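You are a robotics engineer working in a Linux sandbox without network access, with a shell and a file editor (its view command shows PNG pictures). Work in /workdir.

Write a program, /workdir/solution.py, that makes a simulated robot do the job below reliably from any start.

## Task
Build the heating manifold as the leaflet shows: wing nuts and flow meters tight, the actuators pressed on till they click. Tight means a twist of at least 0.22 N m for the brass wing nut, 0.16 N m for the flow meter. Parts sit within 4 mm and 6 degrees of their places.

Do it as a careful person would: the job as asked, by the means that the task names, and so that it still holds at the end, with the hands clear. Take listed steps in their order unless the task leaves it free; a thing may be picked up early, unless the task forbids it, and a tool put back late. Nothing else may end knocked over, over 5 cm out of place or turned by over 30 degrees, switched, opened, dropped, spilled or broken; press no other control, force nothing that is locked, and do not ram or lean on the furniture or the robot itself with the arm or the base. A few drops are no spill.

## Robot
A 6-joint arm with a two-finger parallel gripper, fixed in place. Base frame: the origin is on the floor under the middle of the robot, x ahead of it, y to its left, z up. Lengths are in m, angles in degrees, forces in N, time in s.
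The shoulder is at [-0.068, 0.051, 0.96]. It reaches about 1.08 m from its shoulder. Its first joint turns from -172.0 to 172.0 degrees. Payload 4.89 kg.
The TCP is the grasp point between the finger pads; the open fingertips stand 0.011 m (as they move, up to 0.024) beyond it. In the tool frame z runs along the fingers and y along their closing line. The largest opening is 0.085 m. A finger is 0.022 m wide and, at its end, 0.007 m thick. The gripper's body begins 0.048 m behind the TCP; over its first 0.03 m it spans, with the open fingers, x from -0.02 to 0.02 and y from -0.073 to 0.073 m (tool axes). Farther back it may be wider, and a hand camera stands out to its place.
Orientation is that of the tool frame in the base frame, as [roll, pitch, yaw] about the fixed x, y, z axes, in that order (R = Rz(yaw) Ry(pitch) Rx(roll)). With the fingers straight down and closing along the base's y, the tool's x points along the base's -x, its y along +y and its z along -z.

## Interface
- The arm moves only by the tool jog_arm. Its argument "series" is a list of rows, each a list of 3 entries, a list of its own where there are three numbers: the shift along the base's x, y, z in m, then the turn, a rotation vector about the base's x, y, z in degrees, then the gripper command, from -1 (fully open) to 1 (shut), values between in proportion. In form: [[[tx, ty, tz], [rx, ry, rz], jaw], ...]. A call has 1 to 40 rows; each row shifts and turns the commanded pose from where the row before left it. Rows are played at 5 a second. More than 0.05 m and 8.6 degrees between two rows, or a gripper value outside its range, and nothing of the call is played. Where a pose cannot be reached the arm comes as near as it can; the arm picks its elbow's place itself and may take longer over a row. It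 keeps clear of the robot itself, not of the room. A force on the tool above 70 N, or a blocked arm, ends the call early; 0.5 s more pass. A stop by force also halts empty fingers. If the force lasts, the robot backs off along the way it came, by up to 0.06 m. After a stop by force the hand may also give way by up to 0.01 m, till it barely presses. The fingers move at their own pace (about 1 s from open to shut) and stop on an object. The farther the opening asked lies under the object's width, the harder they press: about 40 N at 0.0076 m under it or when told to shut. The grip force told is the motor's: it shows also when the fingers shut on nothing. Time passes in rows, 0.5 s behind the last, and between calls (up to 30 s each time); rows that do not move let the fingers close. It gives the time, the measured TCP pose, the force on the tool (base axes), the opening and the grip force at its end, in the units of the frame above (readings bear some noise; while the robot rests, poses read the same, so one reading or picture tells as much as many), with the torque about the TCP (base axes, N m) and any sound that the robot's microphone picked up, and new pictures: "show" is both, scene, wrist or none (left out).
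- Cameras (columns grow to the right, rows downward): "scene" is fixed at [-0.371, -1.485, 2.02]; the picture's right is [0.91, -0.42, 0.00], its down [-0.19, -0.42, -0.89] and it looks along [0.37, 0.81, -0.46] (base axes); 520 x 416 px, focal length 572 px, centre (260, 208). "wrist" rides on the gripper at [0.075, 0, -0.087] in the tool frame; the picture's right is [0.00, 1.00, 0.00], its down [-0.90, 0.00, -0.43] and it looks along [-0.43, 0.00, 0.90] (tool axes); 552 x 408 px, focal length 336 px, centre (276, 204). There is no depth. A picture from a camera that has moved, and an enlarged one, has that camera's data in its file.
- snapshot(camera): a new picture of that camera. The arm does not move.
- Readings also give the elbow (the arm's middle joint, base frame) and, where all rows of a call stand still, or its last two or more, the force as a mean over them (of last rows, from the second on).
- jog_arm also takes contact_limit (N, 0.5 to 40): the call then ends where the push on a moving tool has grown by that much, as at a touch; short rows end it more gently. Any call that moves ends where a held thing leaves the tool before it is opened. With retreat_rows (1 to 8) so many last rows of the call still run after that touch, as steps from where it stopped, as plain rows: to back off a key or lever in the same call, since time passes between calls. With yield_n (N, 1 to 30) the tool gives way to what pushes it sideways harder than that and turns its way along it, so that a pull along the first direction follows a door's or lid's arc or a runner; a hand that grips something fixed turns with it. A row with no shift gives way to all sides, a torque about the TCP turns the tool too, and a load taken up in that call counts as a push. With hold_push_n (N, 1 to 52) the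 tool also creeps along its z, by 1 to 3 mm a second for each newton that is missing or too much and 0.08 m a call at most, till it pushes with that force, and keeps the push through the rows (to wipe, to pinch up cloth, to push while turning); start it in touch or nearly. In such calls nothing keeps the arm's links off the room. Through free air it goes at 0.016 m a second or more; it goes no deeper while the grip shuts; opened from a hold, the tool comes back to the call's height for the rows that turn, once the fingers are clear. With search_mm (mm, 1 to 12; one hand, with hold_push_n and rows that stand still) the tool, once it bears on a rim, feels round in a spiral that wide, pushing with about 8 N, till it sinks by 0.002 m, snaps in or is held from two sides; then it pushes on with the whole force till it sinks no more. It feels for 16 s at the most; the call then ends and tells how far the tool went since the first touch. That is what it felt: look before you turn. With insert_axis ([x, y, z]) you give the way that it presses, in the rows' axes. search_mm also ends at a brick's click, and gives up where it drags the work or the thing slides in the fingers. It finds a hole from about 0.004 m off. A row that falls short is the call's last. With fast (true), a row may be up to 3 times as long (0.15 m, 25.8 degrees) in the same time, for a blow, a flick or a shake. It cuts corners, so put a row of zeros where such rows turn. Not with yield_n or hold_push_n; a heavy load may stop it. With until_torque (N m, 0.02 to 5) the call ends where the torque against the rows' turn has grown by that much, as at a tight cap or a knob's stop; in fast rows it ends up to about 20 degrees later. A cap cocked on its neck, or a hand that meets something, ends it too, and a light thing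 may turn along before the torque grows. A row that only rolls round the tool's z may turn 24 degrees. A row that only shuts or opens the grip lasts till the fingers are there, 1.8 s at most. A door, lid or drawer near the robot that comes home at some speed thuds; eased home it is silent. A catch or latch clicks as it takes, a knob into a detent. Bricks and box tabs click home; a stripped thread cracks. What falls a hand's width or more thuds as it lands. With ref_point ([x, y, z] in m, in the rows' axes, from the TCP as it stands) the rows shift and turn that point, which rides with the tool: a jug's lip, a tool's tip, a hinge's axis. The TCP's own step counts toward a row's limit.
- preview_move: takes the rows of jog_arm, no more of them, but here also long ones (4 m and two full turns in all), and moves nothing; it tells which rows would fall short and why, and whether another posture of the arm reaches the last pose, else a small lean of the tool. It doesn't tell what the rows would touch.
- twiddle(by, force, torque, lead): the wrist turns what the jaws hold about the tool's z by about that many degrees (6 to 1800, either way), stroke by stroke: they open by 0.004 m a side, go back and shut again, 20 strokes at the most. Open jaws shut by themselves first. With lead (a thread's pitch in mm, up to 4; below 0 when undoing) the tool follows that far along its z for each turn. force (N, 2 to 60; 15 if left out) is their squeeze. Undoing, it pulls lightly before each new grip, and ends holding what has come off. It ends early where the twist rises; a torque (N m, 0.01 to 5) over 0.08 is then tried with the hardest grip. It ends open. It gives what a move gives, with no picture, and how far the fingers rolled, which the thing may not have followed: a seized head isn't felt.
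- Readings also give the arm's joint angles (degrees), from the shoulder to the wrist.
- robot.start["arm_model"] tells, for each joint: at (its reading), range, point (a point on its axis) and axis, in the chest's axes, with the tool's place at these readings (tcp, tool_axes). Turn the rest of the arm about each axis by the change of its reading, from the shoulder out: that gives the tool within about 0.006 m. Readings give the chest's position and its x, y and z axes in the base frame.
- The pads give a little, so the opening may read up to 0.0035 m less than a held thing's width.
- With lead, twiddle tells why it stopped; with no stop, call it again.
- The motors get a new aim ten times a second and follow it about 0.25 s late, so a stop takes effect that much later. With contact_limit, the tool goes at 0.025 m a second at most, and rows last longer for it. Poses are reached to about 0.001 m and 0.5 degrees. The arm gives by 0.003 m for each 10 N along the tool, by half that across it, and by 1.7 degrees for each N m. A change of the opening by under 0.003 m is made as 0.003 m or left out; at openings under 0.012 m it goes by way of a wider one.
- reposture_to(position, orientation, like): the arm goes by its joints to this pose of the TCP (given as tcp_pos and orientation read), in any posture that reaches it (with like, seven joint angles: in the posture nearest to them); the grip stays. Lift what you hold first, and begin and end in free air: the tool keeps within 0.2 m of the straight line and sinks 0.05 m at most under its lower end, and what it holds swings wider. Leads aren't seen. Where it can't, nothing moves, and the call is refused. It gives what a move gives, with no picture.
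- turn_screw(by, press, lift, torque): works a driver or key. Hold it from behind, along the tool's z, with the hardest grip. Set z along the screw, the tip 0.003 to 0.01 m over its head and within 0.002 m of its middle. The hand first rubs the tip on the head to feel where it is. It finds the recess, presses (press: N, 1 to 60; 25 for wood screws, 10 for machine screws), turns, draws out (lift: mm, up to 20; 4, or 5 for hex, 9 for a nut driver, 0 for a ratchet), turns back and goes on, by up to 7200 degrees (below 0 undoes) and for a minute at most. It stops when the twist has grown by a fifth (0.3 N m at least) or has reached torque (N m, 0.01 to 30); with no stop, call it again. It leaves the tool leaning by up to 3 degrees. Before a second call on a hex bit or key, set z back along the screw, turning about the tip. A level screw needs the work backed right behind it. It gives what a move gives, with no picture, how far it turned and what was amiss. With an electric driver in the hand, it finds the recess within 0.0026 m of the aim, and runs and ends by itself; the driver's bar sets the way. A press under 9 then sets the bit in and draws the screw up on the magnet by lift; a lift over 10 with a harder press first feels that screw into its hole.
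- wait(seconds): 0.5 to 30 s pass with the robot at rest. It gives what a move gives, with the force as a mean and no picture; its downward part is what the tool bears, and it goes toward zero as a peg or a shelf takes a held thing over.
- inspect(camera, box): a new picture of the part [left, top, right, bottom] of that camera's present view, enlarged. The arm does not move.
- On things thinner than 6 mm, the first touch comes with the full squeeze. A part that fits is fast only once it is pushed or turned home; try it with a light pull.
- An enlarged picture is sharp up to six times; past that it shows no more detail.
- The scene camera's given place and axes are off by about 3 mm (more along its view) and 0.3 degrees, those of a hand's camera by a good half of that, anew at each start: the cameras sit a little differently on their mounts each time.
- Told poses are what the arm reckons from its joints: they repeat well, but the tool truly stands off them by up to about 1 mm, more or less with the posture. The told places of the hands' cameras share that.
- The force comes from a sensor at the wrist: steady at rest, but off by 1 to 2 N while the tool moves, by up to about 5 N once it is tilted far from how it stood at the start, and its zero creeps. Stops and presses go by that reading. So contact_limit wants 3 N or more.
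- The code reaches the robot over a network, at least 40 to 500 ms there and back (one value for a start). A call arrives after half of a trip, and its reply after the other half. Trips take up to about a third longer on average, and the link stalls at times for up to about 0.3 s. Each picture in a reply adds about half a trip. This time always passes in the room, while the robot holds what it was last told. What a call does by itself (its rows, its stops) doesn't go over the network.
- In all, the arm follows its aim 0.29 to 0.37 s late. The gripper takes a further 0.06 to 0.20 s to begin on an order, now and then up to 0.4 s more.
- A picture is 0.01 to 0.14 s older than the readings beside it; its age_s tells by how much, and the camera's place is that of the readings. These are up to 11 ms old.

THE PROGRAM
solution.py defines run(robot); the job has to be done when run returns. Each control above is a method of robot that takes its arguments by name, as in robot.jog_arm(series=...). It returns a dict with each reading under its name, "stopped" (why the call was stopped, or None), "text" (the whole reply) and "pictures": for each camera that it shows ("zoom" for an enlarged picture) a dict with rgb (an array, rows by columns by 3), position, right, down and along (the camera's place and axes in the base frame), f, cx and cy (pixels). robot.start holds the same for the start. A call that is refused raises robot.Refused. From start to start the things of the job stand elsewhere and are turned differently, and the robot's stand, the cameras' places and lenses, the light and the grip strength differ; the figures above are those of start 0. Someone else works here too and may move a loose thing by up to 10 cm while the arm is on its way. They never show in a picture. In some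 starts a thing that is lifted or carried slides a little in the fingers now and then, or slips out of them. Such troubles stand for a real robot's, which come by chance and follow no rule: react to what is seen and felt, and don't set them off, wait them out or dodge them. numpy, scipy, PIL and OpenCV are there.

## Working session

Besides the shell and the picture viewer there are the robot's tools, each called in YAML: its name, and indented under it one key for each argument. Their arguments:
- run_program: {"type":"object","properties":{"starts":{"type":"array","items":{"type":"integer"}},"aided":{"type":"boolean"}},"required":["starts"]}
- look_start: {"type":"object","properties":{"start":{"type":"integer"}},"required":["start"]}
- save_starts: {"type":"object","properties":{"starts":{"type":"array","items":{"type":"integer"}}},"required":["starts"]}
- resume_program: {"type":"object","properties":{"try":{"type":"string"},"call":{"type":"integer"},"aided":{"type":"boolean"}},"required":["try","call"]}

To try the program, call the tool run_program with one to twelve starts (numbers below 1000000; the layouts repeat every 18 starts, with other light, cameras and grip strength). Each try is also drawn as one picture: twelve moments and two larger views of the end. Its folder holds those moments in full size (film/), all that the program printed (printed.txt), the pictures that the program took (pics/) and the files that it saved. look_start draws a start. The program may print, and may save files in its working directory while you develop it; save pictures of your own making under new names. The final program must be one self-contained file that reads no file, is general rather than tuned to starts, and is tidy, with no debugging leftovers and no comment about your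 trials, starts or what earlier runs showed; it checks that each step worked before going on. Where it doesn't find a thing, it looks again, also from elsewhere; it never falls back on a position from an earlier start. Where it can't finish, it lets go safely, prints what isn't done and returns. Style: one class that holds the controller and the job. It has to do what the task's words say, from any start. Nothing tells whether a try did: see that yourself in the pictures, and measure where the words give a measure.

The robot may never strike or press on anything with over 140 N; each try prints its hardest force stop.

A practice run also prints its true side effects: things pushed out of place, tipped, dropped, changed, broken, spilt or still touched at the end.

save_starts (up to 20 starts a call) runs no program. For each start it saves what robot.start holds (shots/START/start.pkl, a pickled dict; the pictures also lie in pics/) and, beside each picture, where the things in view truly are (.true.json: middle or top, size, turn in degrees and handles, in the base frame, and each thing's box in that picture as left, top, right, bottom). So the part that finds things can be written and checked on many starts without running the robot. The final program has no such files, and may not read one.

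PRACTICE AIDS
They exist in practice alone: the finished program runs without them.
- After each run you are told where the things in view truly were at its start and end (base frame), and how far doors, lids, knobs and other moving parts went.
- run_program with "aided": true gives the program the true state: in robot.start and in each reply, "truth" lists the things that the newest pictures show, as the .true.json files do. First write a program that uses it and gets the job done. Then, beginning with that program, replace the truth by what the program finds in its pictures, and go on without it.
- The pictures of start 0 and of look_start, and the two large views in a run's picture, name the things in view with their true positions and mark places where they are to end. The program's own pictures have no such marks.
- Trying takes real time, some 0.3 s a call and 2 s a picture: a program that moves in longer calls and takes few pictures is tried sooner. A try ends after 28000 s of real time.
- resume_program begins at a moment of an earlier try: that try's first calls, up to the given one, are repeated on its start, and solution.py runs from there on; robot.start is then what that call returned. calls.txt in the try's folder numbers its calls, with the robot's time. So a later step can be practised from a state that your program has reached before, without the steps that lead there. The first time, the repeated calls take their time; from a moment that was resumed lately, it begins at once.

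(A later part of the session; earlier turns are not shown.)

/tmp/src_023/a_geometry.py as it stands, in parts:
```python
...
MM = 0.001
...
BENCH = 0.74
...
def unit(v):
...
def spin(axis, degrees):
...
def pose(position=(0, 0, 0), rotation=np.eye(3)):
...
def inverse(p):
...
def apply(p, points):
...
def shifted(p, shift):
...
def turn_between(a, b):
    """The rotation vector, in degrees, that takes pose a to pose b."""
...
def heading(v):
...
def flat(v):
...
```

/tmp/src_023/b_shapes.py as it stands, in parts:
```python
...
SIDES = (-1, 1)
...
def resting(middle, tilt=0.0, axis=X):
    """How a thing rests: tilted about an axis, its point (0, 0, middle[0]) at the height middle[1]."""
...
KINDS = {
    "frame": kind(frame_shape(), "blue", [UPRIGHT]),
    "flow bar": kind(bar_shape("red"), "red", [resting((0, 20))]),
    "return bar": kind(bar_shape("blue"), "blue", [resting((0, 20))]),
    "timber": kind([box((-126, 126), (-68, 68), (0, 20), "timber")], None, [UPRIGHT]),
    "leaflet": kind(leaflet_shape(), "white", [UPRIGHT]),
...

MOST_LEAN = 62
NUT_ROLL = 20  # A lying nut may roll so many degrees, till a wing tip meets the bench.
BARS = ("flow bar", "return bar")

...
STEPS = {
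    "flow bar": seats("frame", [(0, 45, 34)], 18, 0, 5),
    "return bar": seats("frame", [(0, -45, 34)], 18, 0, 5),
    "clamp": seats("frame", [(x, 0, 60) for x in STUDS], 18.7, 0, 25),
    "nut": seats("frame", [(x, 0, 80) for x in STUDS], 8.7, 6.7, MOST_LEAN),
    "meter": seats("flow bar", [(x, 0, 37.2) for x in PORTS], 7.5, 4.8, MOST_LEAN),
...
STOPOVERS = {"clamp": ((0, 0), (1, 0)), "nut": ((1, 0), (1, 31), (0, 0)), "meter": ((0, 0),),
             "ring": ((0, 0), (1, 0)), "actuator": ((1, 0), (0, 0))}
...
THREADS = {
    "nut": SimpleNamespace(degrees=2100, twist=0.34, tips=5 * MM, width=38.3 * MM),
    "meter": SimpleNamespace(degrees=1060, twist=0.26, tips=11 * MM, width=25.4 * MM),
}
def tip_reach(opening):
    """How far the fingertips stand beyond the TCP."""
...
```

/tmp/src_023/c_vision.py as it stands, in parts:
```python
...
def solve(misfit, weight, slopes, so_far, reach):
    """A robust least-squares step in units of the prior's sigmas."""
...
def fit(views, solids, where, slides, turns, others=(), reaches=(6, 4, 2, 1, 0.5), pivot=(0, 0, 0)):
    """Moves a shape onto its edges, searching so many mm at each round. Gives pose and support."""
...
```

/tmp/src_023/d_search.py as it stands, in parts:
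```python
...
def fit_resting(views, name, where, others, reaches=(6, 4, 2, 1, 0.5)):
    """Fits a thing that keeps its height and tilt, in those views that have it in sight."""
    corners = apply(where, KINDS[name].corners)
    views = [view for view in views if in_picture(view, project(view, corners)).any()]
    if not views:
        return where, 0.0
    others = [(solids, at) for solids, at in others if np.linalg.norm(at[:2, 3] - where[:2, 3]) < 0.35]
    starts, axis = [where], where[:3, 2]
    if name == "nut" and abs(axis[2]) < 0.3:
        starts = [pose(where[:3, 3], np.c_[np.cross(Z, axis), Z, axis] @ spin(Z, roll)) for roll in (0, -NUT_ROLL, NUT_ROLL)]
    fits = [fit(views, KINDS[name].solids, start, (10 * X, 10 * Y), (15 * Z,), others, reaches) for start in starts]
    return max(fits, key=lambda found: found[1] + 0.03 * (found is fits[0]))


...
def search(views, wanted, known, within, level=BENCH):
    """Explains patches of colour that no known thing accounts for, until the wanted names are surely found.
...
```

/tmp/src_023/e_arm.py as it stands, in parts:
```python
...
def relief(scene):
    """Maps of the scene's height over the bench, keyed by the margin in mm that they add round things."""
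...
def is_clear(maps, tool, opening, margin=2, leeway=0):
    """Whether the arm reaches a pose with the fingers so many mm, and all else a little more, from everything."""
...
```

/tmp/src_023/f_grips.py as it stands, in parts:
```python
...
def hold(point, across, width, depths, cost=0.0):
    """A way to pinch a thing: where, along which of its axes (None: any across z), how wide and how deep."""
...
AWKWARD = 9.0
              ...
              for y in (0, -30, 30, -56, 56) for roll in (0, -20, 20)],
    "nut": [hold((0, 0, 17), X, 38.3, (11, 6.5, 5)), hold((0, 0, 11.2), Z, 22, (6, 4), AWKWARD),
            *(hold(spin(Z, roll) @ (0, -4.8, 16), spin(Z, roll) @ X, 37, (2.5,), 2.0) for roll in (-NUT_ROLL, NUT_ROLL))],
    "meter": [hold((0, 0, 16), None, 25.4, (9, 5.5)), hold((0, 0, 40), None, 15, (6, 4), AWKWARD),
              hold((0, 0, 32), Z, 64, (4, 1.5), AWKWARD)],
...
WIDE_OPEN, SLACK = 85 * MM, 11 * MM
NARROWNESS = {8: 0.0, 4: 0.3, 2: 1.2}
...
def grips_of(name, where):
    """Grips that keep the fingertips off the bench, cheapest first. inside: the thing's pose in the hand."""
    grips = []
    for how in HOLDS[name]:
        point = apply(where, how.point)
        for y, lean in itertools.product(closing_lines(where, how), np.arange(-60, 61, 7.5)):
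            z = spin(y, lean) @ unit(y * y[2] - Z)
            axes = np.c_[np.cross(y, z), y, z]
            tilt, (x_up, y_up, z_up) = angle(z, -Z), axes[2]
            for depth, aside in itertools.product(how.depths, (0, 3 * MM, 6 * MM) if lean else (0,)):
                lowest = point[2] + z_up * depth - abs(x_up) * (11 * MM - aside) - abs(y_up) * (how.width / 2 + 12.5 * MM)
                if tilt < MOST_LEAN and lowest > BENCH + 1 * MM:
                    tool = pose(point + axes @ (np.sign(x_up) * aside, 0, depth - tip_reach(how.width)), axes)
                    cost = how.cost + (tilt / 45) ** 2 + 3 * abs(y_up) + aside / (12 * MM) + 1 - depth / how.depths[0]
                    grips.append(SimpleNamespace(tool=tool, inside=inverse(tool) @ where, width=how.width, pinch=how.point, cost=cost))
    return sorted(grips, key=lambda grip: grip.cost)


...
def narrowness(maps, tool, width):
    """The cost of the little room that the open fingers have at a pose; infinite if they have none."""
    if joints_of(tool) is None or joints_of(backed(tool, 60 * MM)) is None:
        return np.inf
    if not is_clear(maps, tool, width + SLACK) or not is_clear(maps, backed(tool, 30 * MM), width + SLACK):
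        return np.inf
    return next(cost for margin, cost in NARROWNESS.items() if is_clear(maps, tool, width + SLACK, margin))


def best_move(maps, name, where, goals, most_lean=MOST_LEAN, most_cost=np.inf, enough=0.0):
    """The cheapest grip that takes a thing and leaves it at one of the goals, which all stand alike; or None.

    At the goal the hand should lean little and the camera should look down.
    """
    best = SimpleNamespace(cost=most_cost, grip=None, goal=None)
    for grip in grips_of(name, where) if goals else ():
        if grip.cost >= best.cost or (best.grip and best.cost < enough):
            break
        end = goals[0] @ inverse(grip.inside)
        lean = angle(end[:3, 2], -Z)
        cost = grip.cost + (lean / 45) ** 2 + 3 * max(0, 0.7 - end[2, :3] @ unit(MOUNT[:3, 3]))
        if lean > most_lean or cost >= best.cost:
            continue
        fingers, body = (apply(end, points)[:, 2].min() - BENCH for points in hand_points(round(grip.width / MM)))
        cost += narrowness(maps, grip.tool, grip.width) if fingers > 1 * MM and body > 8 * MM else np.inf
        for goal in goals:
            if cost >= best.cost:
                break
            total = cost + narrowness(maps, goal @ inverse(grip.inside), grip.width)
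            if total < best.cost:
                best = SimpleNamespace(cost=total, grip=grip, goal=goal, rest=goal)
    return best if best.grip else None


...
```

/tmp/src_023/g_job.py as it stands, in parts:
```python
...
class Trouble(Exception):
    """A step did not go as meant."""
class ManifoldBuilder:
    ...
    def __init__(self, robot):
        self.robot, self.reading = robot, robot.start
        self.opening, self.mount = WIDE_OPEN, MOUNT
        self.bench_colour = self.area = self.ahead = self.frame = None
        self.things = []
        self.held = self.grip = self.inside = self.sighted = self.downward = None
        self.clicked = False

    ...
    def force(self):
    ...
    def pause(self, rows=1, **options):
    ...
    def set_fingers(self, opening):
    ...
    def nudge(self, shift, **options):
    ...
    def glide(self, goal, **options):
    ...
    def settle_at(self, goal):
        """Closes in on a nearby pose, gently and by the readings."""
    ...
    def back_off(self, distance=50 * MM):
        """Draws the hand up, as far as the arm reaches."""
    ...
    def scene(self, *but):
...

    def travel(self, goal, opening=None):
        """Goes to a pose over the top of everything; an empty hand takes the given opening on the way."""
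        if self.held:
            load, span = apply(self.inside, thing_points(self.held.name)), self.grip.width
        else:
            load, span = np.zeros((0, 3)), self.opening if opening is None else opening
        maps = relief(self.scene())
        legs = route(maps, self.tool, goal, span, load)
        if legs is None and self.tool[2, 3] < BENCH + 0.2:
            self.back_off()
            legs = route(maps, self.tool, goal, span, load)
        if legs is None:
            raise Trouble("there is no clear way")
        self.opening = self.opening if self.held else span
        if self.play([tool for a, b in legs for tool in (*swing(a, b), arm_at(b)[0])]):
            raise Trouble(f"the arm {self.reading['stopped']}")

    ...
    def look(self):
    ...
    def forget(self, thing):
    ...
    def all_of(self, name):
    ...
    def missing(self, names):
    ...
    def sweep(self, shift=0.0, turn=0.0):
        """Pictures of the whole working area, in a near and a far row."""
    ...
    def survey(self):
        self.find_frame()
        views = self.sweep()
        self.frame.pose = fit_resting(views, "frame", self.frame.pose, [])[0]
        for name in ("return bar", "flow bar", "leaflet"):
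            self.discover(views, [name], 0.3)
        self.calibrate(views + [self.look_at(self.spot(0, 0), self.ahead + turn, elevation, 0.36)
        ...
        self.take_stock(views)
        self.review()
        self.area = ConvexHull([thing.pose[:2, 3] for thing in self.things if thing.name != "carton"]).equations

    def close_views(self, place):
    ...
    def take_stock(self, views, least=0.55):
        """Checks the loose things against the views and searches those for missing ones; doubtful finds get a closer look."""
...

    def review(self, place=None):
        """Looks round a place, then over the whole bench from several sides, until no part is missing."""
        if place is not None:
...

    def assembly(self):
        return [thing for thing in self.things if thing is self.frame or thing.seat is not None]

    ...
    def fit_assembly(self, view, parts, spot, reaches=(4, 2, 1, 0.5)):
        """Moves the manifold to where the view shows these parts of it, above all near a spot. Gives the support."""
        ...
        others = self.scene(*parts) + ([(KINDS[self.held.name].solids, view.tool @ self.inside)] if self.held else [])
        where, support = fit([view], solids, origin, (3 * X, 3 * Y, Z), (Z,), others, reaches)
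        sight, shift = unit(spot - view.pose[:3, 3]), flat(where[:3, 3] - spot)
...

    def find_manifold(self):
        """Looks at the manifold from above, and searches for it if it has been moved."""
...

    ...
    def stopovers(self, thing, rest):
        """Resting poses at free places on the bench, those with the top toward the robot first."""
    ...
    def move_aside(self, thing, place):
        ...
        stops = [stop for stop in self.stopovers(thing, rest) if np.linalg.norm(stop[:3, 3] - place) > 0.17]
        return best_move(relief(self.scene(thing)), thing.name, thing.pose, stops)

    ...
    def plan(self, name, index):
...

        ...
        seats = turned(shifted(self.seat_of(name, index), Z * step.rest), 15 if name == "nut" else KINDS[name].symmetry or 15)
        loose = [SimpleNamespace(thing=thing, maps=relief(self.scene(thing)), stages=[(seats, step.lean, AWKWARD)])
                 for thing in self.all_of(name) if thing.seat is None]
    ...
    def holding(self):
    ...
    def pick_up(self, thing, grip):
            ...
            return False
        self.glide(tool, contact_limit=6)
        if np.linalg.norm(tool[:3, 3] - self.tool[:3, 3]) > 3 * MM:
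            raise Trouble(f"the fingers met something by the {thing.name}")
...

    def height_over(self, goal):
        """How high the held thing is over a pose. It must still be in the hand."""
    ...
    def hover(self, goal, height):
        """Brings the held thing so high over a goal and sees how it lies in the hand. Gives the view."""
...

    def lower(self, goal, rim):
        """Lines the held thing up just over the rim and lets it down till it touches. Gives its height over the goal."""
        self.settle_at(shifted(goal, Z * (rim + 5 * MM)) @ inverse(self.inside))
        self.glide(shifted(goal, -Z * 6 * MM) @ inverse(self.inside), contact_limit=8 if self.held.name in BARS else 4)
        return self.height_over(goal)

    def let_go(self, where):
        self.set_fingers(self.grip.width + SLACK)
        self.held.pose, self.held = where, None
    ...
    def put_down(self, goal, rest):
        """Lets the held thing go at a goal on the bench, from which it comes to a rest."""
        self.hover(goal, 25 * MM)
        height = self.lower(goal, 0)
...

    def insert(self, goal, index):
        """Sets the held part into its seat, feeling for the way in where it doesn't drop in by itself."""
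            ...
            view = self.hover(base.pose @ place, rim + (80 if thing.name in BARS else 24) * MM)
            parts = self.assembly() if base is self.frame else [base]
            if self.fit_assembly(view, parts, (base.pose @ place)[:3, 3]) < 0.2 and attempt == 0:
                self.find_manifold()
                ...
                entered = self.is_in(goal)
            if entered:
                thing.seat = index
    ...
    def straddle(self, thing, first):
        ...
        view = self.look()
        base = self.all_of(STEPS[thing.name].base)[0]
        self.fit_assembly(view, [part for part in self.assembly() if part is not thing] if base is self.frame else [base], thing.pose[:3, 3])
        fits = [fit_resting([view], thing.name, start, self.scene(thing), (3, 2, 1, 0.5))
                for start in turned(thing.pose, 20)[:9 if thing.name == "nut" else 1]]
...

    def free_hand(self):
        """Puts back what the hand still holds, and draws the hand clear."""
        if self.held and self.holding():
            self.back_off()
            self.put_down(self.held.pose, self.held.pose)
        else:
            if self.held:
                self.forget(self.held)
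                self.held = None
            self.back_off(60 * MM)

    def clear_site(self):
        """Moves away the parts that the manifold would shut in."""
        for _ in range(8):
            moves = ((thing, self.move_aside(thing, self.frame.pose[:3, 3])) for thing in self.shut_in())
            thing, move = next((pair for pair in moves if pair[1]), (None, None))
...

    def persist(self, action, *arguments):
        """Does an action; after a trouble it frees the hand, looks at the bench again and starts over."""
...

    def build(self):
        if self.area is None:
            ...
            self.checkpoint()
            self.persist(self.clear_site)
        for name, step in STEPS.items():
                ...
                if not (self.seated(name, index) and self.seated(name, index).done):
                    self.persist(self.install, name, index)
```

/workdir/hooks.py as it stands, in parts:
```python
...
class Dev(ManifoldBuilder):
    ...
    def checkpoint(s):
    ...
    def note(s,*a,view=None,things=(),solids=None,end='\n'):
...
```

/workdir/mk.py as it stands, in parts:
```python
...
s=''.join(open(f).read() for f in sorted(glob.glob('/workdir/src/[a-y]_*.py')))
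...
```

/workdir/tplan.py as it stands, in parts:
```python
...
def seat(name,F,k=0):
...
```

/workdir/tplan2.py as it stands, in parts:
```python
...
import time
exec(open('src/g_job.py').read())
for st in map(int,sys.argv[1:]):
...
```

```bash
cd /workdir && cat > /tmp/pr.py <<'E'
import re,glob,numpy as np
for f in sorted(glob.glob('/workdir/runs/02[23]_start*/log.txt')):
    L=open(f).read().replace('\n    -> ',' => ').split('\n'); N=open(f.replace('log','notes')).read()
    g=lambda l,k:np.array(eval(re.search(k+r': (\[[^\]]*\])',l.split(' => ')[1])[1]))
    for i,l in enumerate(L):
        if 'hold_push_n' in l and 'insert_axis' in l:
            n=int(l.split()[0]); h=re.search(r'(?:^|\n| )%d t\d+ height (\w+) (\S+)'%n,N); j=i+1; P=[g(l,'tcp_pos')]; S=''
            while j<len(L) and "'contact_limit': 3" in L[j]: P.append(g(L[j],'tcp_pos')); S+='s' if 'stopped in' in L[j] else '-'; j+=1
            if h and h[1]!='actuator':
                P=np.array(P)*1e3; print(f[14:25],n,h[1],h[2],'srch' if 'search' in l else '',S,'dz in push %.1f'%((P[0]-g(L[i-1],'tcp_pos')*1e3)[2]),'range',np.ptp(P,axis=0).round(1),'next dz %.1f'%(g(L[j],'tcp_pos')[2]*1e3-P[-1][2]), 'Fz',g(L[i-1],'contact_force')[2],g(l,'contact_force')[2],g(L[j-1],'contact_force')[2],g(L[j],'contact_force')[2])
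E
python3 /tmp/pr.py
```

```text
022_start0/ 89 nut 0.93  s- dz in push -0.1 range [2.5 0.3 0.2] next dz 0.1 Fz 2.3 7.1 1.5 1.6
022_start0/ 100 nut 1.02  - dz in push 0.0 range [1.1 0.6 0.2] next dz -0.1 Fz 3.0 7.9 7.8 7.4
022_start0/ 105 nut -2.01 srch ssss dz in push -3.1 range [0. 0. 0.] next dz 0.0 Fz 7.8 3.6 2.1 2.2
022_start1/ 101 nut -1.17  ssss dz in push -0.5 range [0.3 0.7 0.1] next dz 0.0 Fz -2.7 12.5 -2.8 -2.7
022_start13 97 nut 1.03  s- dz in push -0.2 range [2.8 0.1 0.1] next dz 0.2 Fz 0.7 8.8 -0.1 -0.4
022_start13 108 nut 0.64  s- dz in push -0.2 range [2.3 0.4 0. ] next dz -0.1 Fz 1.0 7.7 -0.9 -0.4
022_start13 112 nut -5.58 srch  dz in push -7.4 range [0. 0. 0.] next dz 27.1 Fz -0.4 -0.1 -0.1 -1.9
022_start13 120 nut -5.22   dz in push -5.8 range [0. 0. 0.] next dz -2.9 Fz -0.6 -1.4 -1.4 -0.2
022_start13 121 nut -7.53 srch  dz in push -2.9 range [0. 0. 0.] next dz 28.7 Fz -1.4 -0.2 -0.2 -1.0
022_start13 128 nut -7.46   dz in push -2.1 range [0. 0. 0.] next dz -8.1 Fz -0.4 10.3 10.3 -0.6
022_start13 129 nut -15.62 srch  dz in push -8.1 range [0. 0. 0.] next dz 37.4 Fz 10.3 -0.6 -0.6 -1.6
022_start13 166 nut -2.95  ssss dz in push -0.1 range [0.8 0.8 0.2] next dz 0.0 Fz -3.4 9.8 -0.9 -0.7
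022_start9/ 165 clamp -0.59 srch  dz in push -19.5 range [0. 0. 0.] next dz -0.4 Fz -0.3 9.2 9.2 -0.4
023_start0/ 101 nut -0.70  ssss dz in push 0.0 range [0.1 0.  0. ] next dz 0.1 Fz 2.1 7.2 2.0 2.0
023_start0/ 169 nut -0.26  ssss dz in push 0.0 range [0.7 0.7 0.3] next dz -1.0 Fz -3.8 9.0 0.3 0.8
023_start0/ 222 meter 2.80  ssss dz in push -0.1 range [0.9 0.9 0.1] next dz -3.2 Fz 3.3 8.3 5.9 1.9
023_start0/ 320 meter 1.68  ssss dz in push -0.1 range [0. 0. 0.] next dz 0.0 Fz -1.3 9.0 -1.2 -1.7
023_start0/ 366 meter 1.41  ssss dz in push -0.1 range [0.1 0.  0.1] next dz 0.0 Fz -0.8 9.8 -1.0 -1.0
023_start0/ 433 meter 1.82  ssss dz in push -0.2 range [0.5 0.7 0.1] next dz 0.1 Fz -5.4 10.6 -1.0 -0.6
023_start1/ 99 nut -0.98  ssss dz in push -0.1 range [0. 0. 0.] next dz 0.0 Fz -1.3 12.6 -2.2 -2.1
023_start1/ 169 nut -0.55  ssss dz in push 0.0 range [0. 0. 0.] next dz 0.0 Fz 0.0 9.6 -0.5 0.1
023_start1/ 227 meter 3.06  s- dz in push 0.0 range [2.4 0.3 0.1] next dz -0.1 Fz -0.2 9.3 -0.9 -1.1
023_start1/ 231 meter 0.16 srch ssss dz in push -2.7 range [0.  0.1 0. ] next dz -0.1 Fz -1.1 0.2 -0.5 -0.8
023_start1/ 265 meter 0.03  ssss dz in push -0.1 range [0.1 0.  0.1] next dz -3.0 Fz 2.1 8.1 4.7 1.6
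023_start1/ 314 meter 2.15  ssss dz in push 0.0 range [0.4 0.2 2.5] next dz 0.0 Fz 2.0 6.3 1.7 1.7
023_start1/ 373 meter 0.49  ssss dz in push 0.0 range [0.  0.  0.1] next dz -2.0 Fz 3.1 7.5 6.1 2.4
023_start1/ 448 ring 0.16 srch  dz in push -17.5 range [0. 0. 0.] next dz -0.3 Fz -0.9 2.5 2.5 -0.4
023_start13 91 nut 1.90  s- dz in push -0.1 range [2.7 0.5 0.3] next dz 0.3 Fz 0.6 8.1 -0.7 -0.6
023_start13 95 nut -1.73 srch ssss dz in push -3.9 range [0.1 0.1 0. ] next dz 0.0 Fz -0.6 9.3 0.1 -0.5
023_start13 158 nut -1.72  ssss dz in push 0.0 range [0. 0. 0.] next dz 0.0 Fz 0.7 10.2 -0.2 -0.3
023_start13 214 meter -0.07  ssss dz in push 0.0 range [0. 0. 0.] next dz 0.0 Fz 1.1 7.6 0.3 0.0
023_start13 247 meter -0.20  ssss dz in push -0.1 range [0.  0.  0.1] next dz 0.0 Fz -0.2 10.0 -1.3 -1.0
023_start13 292 meter 0.58  ssss dz in push -0.1 range [0.  0.1 0. ] next dz 0.0 Fz 0.4 9.2 0.0 -0.3
023_start13 359 meter 0.73  ssss dz in push -0.1 range [0.  0.  0.1] next dz 0.0 Fz -0.5 9.5 -1.2 -0.8
023_start2/ 116 nut -0.85  ssss dz in push -0.2 range [0.  0.  0.1] next dz -0.1 Fz -1.7 9.7 0.1 0.2
023_start2/ 173 nut 1.76  ssss dz in push 0.0 range [0.1 0.1 0.1] next dz 0.0 Fz 1.1 5.0 0.2 0.6
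023_start2/ 234 meter 0.78  s- dz in push -0.5 range [2.9 0.2 0.4] next dz -0.6 Fz -0.1 8.1 -0.1 -1.5
023_start2/ 238 meter -1.85 srch ssss dz in push -2.2 range [0.1 0.1 0. ] next dz 0.0 Fz -1.5 1.0 -0.1 0.0
023_start2/ 275 meter 3.24  s- dz in push -0.1 range [3.1 0.1 0.2] next dz 0.0 Fz 0.8 8.2 1.3 1.2
023_start2/ 279 meter 0.54 srch ssss dz in push -2.9 range [0.1 0.  0. ] next dz 0.0 Fz 1.2 1.5 1.4 1.5
023_start2/ 323 meter 3.49  - dz in push -0.1 range [1.8 0.2 0.1] next dz 0.0 Fz 1.7 7.2 6.2 6.5
023_start2/ 326 meter 1.23 srch ssss dz in push -2.3 range [0.  0.1 0. ] next dz 0.0 Fz 6.5 2.9 1.8 1.5
023_start2/ 404 meter 0.34  ssss dz in push 0.0 range [0. 0. 0.] next dz -3.0 Fz 2.3 8.4 5.4 1.8
023_start2/ 454 ring -0.95 srch  dz in push -22.7 range [0. 0. 0.] next dz 0.0 Fz -0.5 7.5 7.5 0.2
023_start2/ 467 ring 0.14 srch  dz in push -3.4 range [0. 0. 0.] next dz 0.0 Fz -0.3 0.4 0.4 -0.8
023_start2/ 492 ring 0.22 srch  dz in push -37.6 range [0. 0. 0.] next dz -0.5 Fz -1.2 2.5 2.5 0.4
023_start4/ 99 nut 1.78  s- dz in push -0.2 range [1.9 0.1 0.2] next dz 0.0 Fz -0.3 10.8 -1.1 -1.6
023_start4/ 103 nut -0.94 srch ssss dz in push -2.9 range [0.1 0.  0. ] next dz 0.0 Fz -1.6 -1.8 -1.6 -1.7
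023_start9/ 165 clamp -1.40 srch  dz in push -19.1 range [0. 0. 0.] next dz 0.0 Fz 0.8 0.1 0.1 0.1
023_start9/ 177 nut 1.48  ssss dz in push -0.1 range [0.  0.  0.1] next dz 0.0 Fz 1.3 9.3 0.1 0.1
```

```bash
cd /workdir && cat > /tmp/ed.py <<'E'
import sys
def sub(f,a,b):
    p='/workdir/src/'+f; s=open(p).read()
    assert s.count(a)==1,(f,s.count(a),a[:60]); open(p,'w').write(s.replace(a,b))
def between(f,a,z,b):
    p='/workdir/src/'+f; s=open(p).read()
    assert s.count(a)==1,(f,s.count(a),a[:60]); i=s.index(a); j=s.index(z,i+1) if z else len(s); open(p,'w').write(s[:i]+b+s[j:])
E
cat > /tmp/e1.py <<'E'
exec(open('/tmp/ed.py').read())
sub('b_shapes.py','''MOST_LEAN = 62
NUT_ROLL = 20  # A lying nut may roll so many degrees, till a wing tip meets the bench.
''','''# A lying nut may roll till a wing tip meets the bench, or tip over onto the tops of its wings.
NUT_ROLL = 20
NUT_LIES = [*(resting((11, 8.4), 90) @ pose(rotation=spin(Z, roll)) for roll in (0, -NUT_ROLL, NUT_ROLL)), resting((11, 7.2), 119)]
MOST_LEAN = 62
''')
between('d_search.py','    starts, axis = [where], where[:3, 2]','    fits = [fit(','''    starts = [where]
    if name == "nut" and abs(where[2, 2]) < 0.6:
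        ground = flat(apply(where, Z * 11 * MM)) + Z * corners[:, 2].min()
        starts = [pose(ground, spin(Z, heading(where[:3, 2]) + 90)) @ rest for rest in NUT_LIES]
        starts = [shifted(start, Z * (ground[2] - apply(start, KINDS[name].corners)[:, 2].min())) for start in starts]
''')
between('f_grips.py','    "nut": [hold(','    "meter": [hold','''    "nut": [hold((0, 0, 17), X, 38.3, (11, 6.5, 5)), hold((0, 0, 14.5), X, 38.3, (4,), 1.5),
            *(hold(spin(Z, roll) @ (0, -4.8, 16), spin(Z, roll) @ X, 37, (3.6, 3), 2.0) for roll in (-NUT_ROLL, NUT_ROLL)),
            *(hold((4.2 * k, 0, 11.1), unit(np.array([0.749 * k, 0, 0.663])), 33.5, (6.5, 5), AWKWARD) for k in SIDES)],
''')
between('f_grips.py','            for depth, aside in','    return sorted(grips','''            for depth, aside in itertools.product(how.depths, np.array((0, 3, 6, 8) if lean else (0,)) * MM):
                room = point[2] - BENCH + z_up * depth - abs(x_up) * (11 * MM - aside) - abs(y_up) * (how.width / 2 + 12.5 * MM)
                if tilt < MOST_LEAN and room > -0.3 * MM:
                    tool = pose(point + axes @ (np.sign(x_up) * aside, 0, depth - tip_reach(how.width)), axes)
                    skims = room < 1 * MM
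                    cost = how.cost + (tilt / 45) ** 2 + 3 * abs(y_up) + (aside / (7 * MM)) ** 2 + 1 - depth / how.depths[0] + skims
                    grips.append(SimpleNamespace(tool=tool, inside=inverse(tool) @ where, width=how.width, pinch=how.point,
                                                 skims=skims, cost=cost))
''')
sub('f_grips.py','"""Grips that keep the fingertips off the bench, cheapest first. inside: the thing\'s pose in the hand."""','"""Grips, cheapest first. inside: the thing\'s pose in the hand. skims: the fingertips shut along the bench."""')
sub('f_grips.py','''    return next(cost for margin, cost in NARROWNESS.items() if is_clear(maps, tool, width + SLACK, margin))
''','''    failures = sum(np.linalg.norm((tool - other)[:3, 3]) < 10 * MM and np.linalg.norm(turn_between(tool, other)) < 12
                   for other in maps.get("failed", ()))
    return 4 * failures + next(cost for margin, cost in NARROWNESS.items() if is_clear(maps, tool, width + SLACK, margin))
''')
sub('f_grips.py','"""The cost of the little room that the open fingers have at a pose; infinite if they have none."""','"""The cost of the little room that the open fingers have at a pose, and of failures there; infinite if they have none."""')
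sub('f_grips.py','if fingers > 1 * MM and body','if fingers > -0.5 * MM and body')
J='g_job.py'
sub(J,'        self.things = []\n','        self.things, self.failed = [], []\n')
sub(J,'''    def travel(self, goal''','''    def room(self, *but):
        return relief(self.scene(*but)) | {"failed": self.failed}

    def travel(self, goal''')
sub(J,'best_move(relief(self.scene(thing)), thing.name','best_move(self.room(thing), thing.name')
sub(J,'maps=relief(self.scene(thing)), stages','maps=self.room(thing), stages')
sub(J,'(3 * X, 3 * Y, Z), (Z,), others','(3 * X, 3 * Y, Z), (0.1 * reaches[0] * Z,), others')
between(J,'    def review(self','    def assembly','''    def review(self, names, place=None):
        """Looks round a place, then over the whole bench from several sides, until none of the named parts is missing."""
        if place is not None:
            self.take_stock(self.close_views(place))
        for shift, turn, least in ((0.05, 0, 0.52), (-0.05, 40, 0.48), (0, -40, 0.42)):
            if self.missing(names):
                self.take_stock(self.sweep(shift, turn), least)

''')
sub(J,'        self.review()\n','        self.review(STEPS)\n')
between(J,'        self.glide(tool, contact_limit=6)\n        if np.linalg.norm(tool[:3, 3] - self.tool[:3, 3]) > 3','    def height_over','''        self.failed.append(tool)
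        self.glide(shifted(tool, -Z * 5 * MM * grip.skims), contact_limit=4 if grip.skims else 6)
        if np.linalg.norm(tool[:3, 3] - self.tool[:3, 3]) > (4 if grip.skims else 3) * MM:
            raise Trouble(f"the fingers met something by the {thing.name}")
        if grip.skims:
            self.nudge(Z * 0.8 * MM)
        self.grip, self.opening = grip, 0.0
        view = self.look()
        if not self.holding():
            self.set_fingers(grip.width + SLACK)
            raise Trouble(f"the fingers missed the {thing.name}")
        miss = inverse(self.tool) @ tool
        self.held, self.downward = thing, -self.tool[2, :3]
        self.inside = self.sighted = pose(miss[:3, 3] * (1, 0, 1), spin(Y, turn_between(np.eye(4), miss)[1])) @ grip.inside
        self.fit_held(view, lifted=False)
        self.back_off()
        self.height_over(where)
        self.failed.pop()
        return True

    def fit_held(self, view, lifted=True):
        """Corrects where the held thing sits in the hand.

        One picture tells distance badly, so a lifted thing is compared with how it looked when it was taken,
        and a shift across the line of sight is put down to a slide downward.
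        """
        pinch, solids = self.grip.pinch, KINDS[self.held.name].solids
        sight = unit(apply(self.sighted, pinch) - self.mount[:3, 3])
        across, downs = unit(np.cross(Y, sight)), np.array([self.downward, -view.tool[2, :3]])
        ways = np.array([4 * across, Y, (4 if self.held.name == "clamp" else 0.01) * sight]) @ view.tool[:3, :3].T
        starts = [shifted(self.sighted, down * slide) for down in downs for slide in (4 * MM, 8 * MM, 13 * MM) if lifted]
        fits = [fit([view], solids, view.tool @ start, ways, (), self.scene(), (4, 3, 2, 1, 0.5)) for start in [self.sighted, *starts]]
        where, support = max(fits, key=lambda found: found[1] + 0.04 * (found is fits[0]))
        where = inverse(view.tool) @ where
        shift = (where - self.sighted)[:3, 3]
        self.note("inhand" if lifted else "taken", self.held.name, support, np.array([across, Y, sight]) @ shift / MM, view=view, things=[(self.held.name, view.tool @ where)])
        if support < 0.15:
            return
        slid = lifted and abs(shift @ across) > 1.2 * MM
        leeway = 0.7 ** 2 * np.eye(3) + 4 ** 2 * downs.T @ downs * slid
        blur = 0.3 ** 2 * np.eye(3) + 10 ** 2 * np.outer(sight, sight)
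        change = leeway @ np.linalg.solve(leeway + blur, shift)
        self.inside, self.sighted = shifted(self.inside, change), shifted(self.sighted, change) if lifted else where

''')
between(J,'    def lower(self','    def let_go','''    def lower(self, goal, rim):
        """Lines the held thing up just over the rim and lets it down till it touches. Gives the upward force before that."""
        self.settle_at(shifted(goal, Z * (rim + 5 * MM)) @ inverse(self.inside))
        idle = self.force[2]
        self.glide(shifted(goal, -Z * 6 * MM) @ inverse(self.inside), contact_limit=8 if self.held.name in BARS else 4)
        return idle

''')
between(J,'        self.hover(goal, 25 * MM)','    def insert','''        self.failed.append(goal @ inverse(self.inside))
        self.hover(goal, 25 * MM)
        self.lower(goal, 0)
        self.note("put", self.held.name, self.height_over(goal) / MM)
        if self.height_over(goal) > 9 * MM:
            raise Trouble(f"the {self.held.name} did not come down where it should")
        self.let_go(rest)
        self.failed.pop()

    def is_caught(self, idle):
        """Whether the held part, once it no longer presses down, is stopped on every side."""
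        for _ in range(5):
            if self.force[2] - idle > 1.5:
                self.nudge(Z * np.clip(0.15 * (self.force[2] - idle), 0.6, 1.5) * MM)
        for way in (X, -X, Y, -Y):
            start = self.tool
            self.nudge(way * 3 * MM, contact_limit=4)
            if (self.tool - start)[:3, 3] @ way > 1.8 * MM:
                self.glide(start, contact_limit=4)
                return False
        return True

    def is_in(self, goal, idle):
        """Whether the held part has entered its seat. A thread goes in too little for the height alone to tell."""
        name, height = self.held.name, self.height_over(goal)
        self.note("height", name, height / MM)
        plain = name not in THREADS and height < (STEPS[name].rim - STEPS[name].rest) / 2
        return -5 * MM < height < 9 * MM and (plain or self.is_caught(idle))

''')
between(J,'            parts = self.assembly() if base is self.frame else [base]\n            if self.fit','            if entered:','''            if self.fit_base(view, thing, (base.pose @ place)[:3, 3]) < 0.2 and attempt == 0:
                self.find_manifold()
                continue
            goal = base.pose @ place
            idle = self.lower(goal, rim)
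            if thing.name in THREADS:
                self.pause(3, hold_push_n=max(8 + idle, 3), insert_axis=[0, 0, -1])
            entered = self.is_in(goal, idle)
            if not entered and self.height_over(goal) > -2.5 * MM:
                self.pause(3, hold_push_n=10, search_mm=4, insert_axis=[0, 0, -1])
                self.note("SEARCH", (inverse(goal) @ self.tool @ self.inside)[:3, 3] / MM, self.reading["stopped"])
                entered = self.is_in(goal, idle)
''')
sub(J,'''    def find_manifold(self):''','''    def fit_base(self, view, thing, spot):
        """Fits the manifold by the bar that takes a thing, or as a whole. Gives the support."""
        base = self.all_of(STEPS[thing.name].base)[0]
        support = 0 if base is self.frame else self.fit_assembly(view, [base], spot)
        return support if support > 0.2 else self.fit_assembly(view, [part for part in self.assembly() if part is not thing], spot)

    def find_manifold(self):''')
between(J,'        base = self.all_of(STEPS[thing.name].base)[0]\n        self.fit_assembly(view, [part','        fits = [fit_resting','''        self.fit_base(view, thing, thing.pose[:3, 3])
''')
between(J,'    def free_hand','    def clear_site','''    def free_hand(self):
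        """Draws the hand clear, and puts what it still holds down as that lay before."""
        self.back_off(60 * MM)
        thing = self.held
        if thing and self.holding():
            stops, maps = [thing.pose], self.room()
            if thing.name in STOPOVERS:
                stops += self.stopovers(thing, shifted(thing.pose, -flat(thing.pose[:3, 3]) - Z * BENCH))
            stop = min(stops, key=lambda at: round(min(narrowness(maps, shifted(at, Z * 2 * MM) @ inverse(self.inside), self.grip.width), 99)))
            self.put_down(stop, stop)
        elif thing:
            self.forget(thing)
            self.held = None

''')
between(J,'    def persist','    def build','''    def persist(self, names, action):
        """Does an action with the named parts; after a trouble it frees the hand, looks again and starts over."""
        place, self.failed = None, []
        for attempts_left in range(7, -1, -1):
            try:
                if place is not None:
                    self.free_hand()
                    self.find_manifold()
                    self.review(names, place)
                action()
                self.checkpoint()
                return
            except Trouble as trouble:
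                self.note("TROUBLE", trouble)
                self.checkpoint()
                if not attempts_left:
                    raise
                place = self.tool[:3, 3]

''')
sub(J,'self.persist(self.clear_site)','self.persist(STEPS, self.clear_site)')
sub(J,'self.persist(self.install, name, index)','self.persist([name], functools.partial(self.install, name, index))')
E
python3 /tmp/e1.py && python3 mk.py body.py && export OMP_NUM_THREADS=1 OPENBLAS_NUM_THREADS=1 && (timeout 550 python3 tplan2.py 0 1 2 3 4 5 6 7 8 > /tmp/p1 2>&1 & timeout 550 python3 tplan2.py 9 10 11 12 13 14 15 16 17 > /tmp/p2 2>&1; wait; cat /tmp/p1 /tmp/p2)
```

```text
0 34s c:0 c:0 n:52 n:M30/7,0 m:45 m:37 m:M98/14,45 m:M98/29,45 r:0 r:0 r:0 r:22 a:45 a:37 a:45 a:M89/7,45
1 22s c:0 c:M0/21[21],0 n:29 n:M30/7,0 m:45 m:37 m:37 m:M98/22,45 r:0 r:0 r:0 r:7 a:45 a:45 a:29 a:38
2 14s ASIDE:meter9/25 c:0 c:M0/19[21],0 n:45 n:45 m:45 m:37 m:37 m:M98/0,37 r:0 r:0 r:0 r:7 a:45 a:45 a:45 a:29
3 25s c:0 c:0 n:45 n:M30/0,0 m:45 m:45 m:M98/0,45 m:M98/14,45 r:0 r:0 r:0 r:14 a:45 a:45 a:M89/0,45 a:M89/7,45
4 15s ASIDE:ring0/28 c:0 c:0 n:29 n:M89/0[33],45 m:45 m:37 m:45 m:45 r:0 r:0 r:0 r:14 a:45 a:37 a:29 a:M89/7,37
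5 18s ASIDE:meter0/25 c:0 c:0 n:29 n:29 m:45 m:45 m:37 m:M98/0,45 r:0 r:0 r:0 r:0 a:45 a:31 a:35 a:M89/0,45
6 11s ASIDE:meter7/25 c:0 c:0 n:45 n:29 m:45 m:37 m:45 m:37 r:0 r:0 r:0 r:22 a:45 a:29 a:45 a:35
7 15s c:0 c:0 n:45 n:29 m:45 m:37 m:45 m:M98/0!,45 r:0 r:0 r:0 r:0 a:45 a:45 a:29 a:35
8 28s c:0 c:0 n:52 n:M30/14,0 m:45 m:M98/0,45 m:M98/0!,45 m:M98/0,45 r:0 r:0 r:0 r:0 a:29 a:31 a:35 a:M89/14,45
9 49s c:0 c:0 n:45 n:M89/22[33],45 m:37 m:45 m:37! m:M98/23[64],45 r:0 r:0 r:0 r:0 a:45 a:31 a:M89/0,45 a:M89/14,45
10 18s c:0 c:0 n:45 n:30 m:45 m:M98/0,45 m:M98/7!,45 r:0 r:0 r:0 r:7 a:45 a:45 a:31 a:M89/0,45
11 16s c:0 c:0 n:45 n:45 m:45 m:45 m:45 m:M98/17,45 r:0 r:0 r:0 r:7 a:45 a:31 a:31 a:M89/0,45
12 16s c:0 c:0 n:45 n:37 m:45 m:45 m:45 m:45 r:0 r:0 r:0 r:0 a:45 a:45 a:45 a:M89/0,45
13 14s c:0 c:0 n:52 n:M30/7,0 m:45 m:37 m:38 m:M98/14,45 r:0 r:0 r:0 r:14 a:45 a:45 a:45 a:48!
14 19s c:0 c:0 n:29 n:M30/7,0 m:38 m:M98/0,37 m:M98/37,37 r:0 r:0 r:0 r:7 a:29 a:29 a:31 a:M89/0,45
15 19s c:0 c:0 n:M30/7,0 n:M89/22,45 m:37 m:38 m:38 m:M98/7,45 r:0 r:0 r:0 r:22 a:37 a:45 a:29 a:45
16 13s ASIDE:meter7/64 c:0 c:0 n:45 n:M30/0,0 m:45 m:45 m:45 m:M98/0,45 r:0 r:7 r:7 r:29 a:37 a:45 a:45 a:38
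17 18s c:0 c:0 n:37 n:37 m:45 m:45 m:M98/7,45 m:M98/22,45 r:0 r:0 r:0 r:7 a:45 a:29 a:31 a:M89/0,45
```

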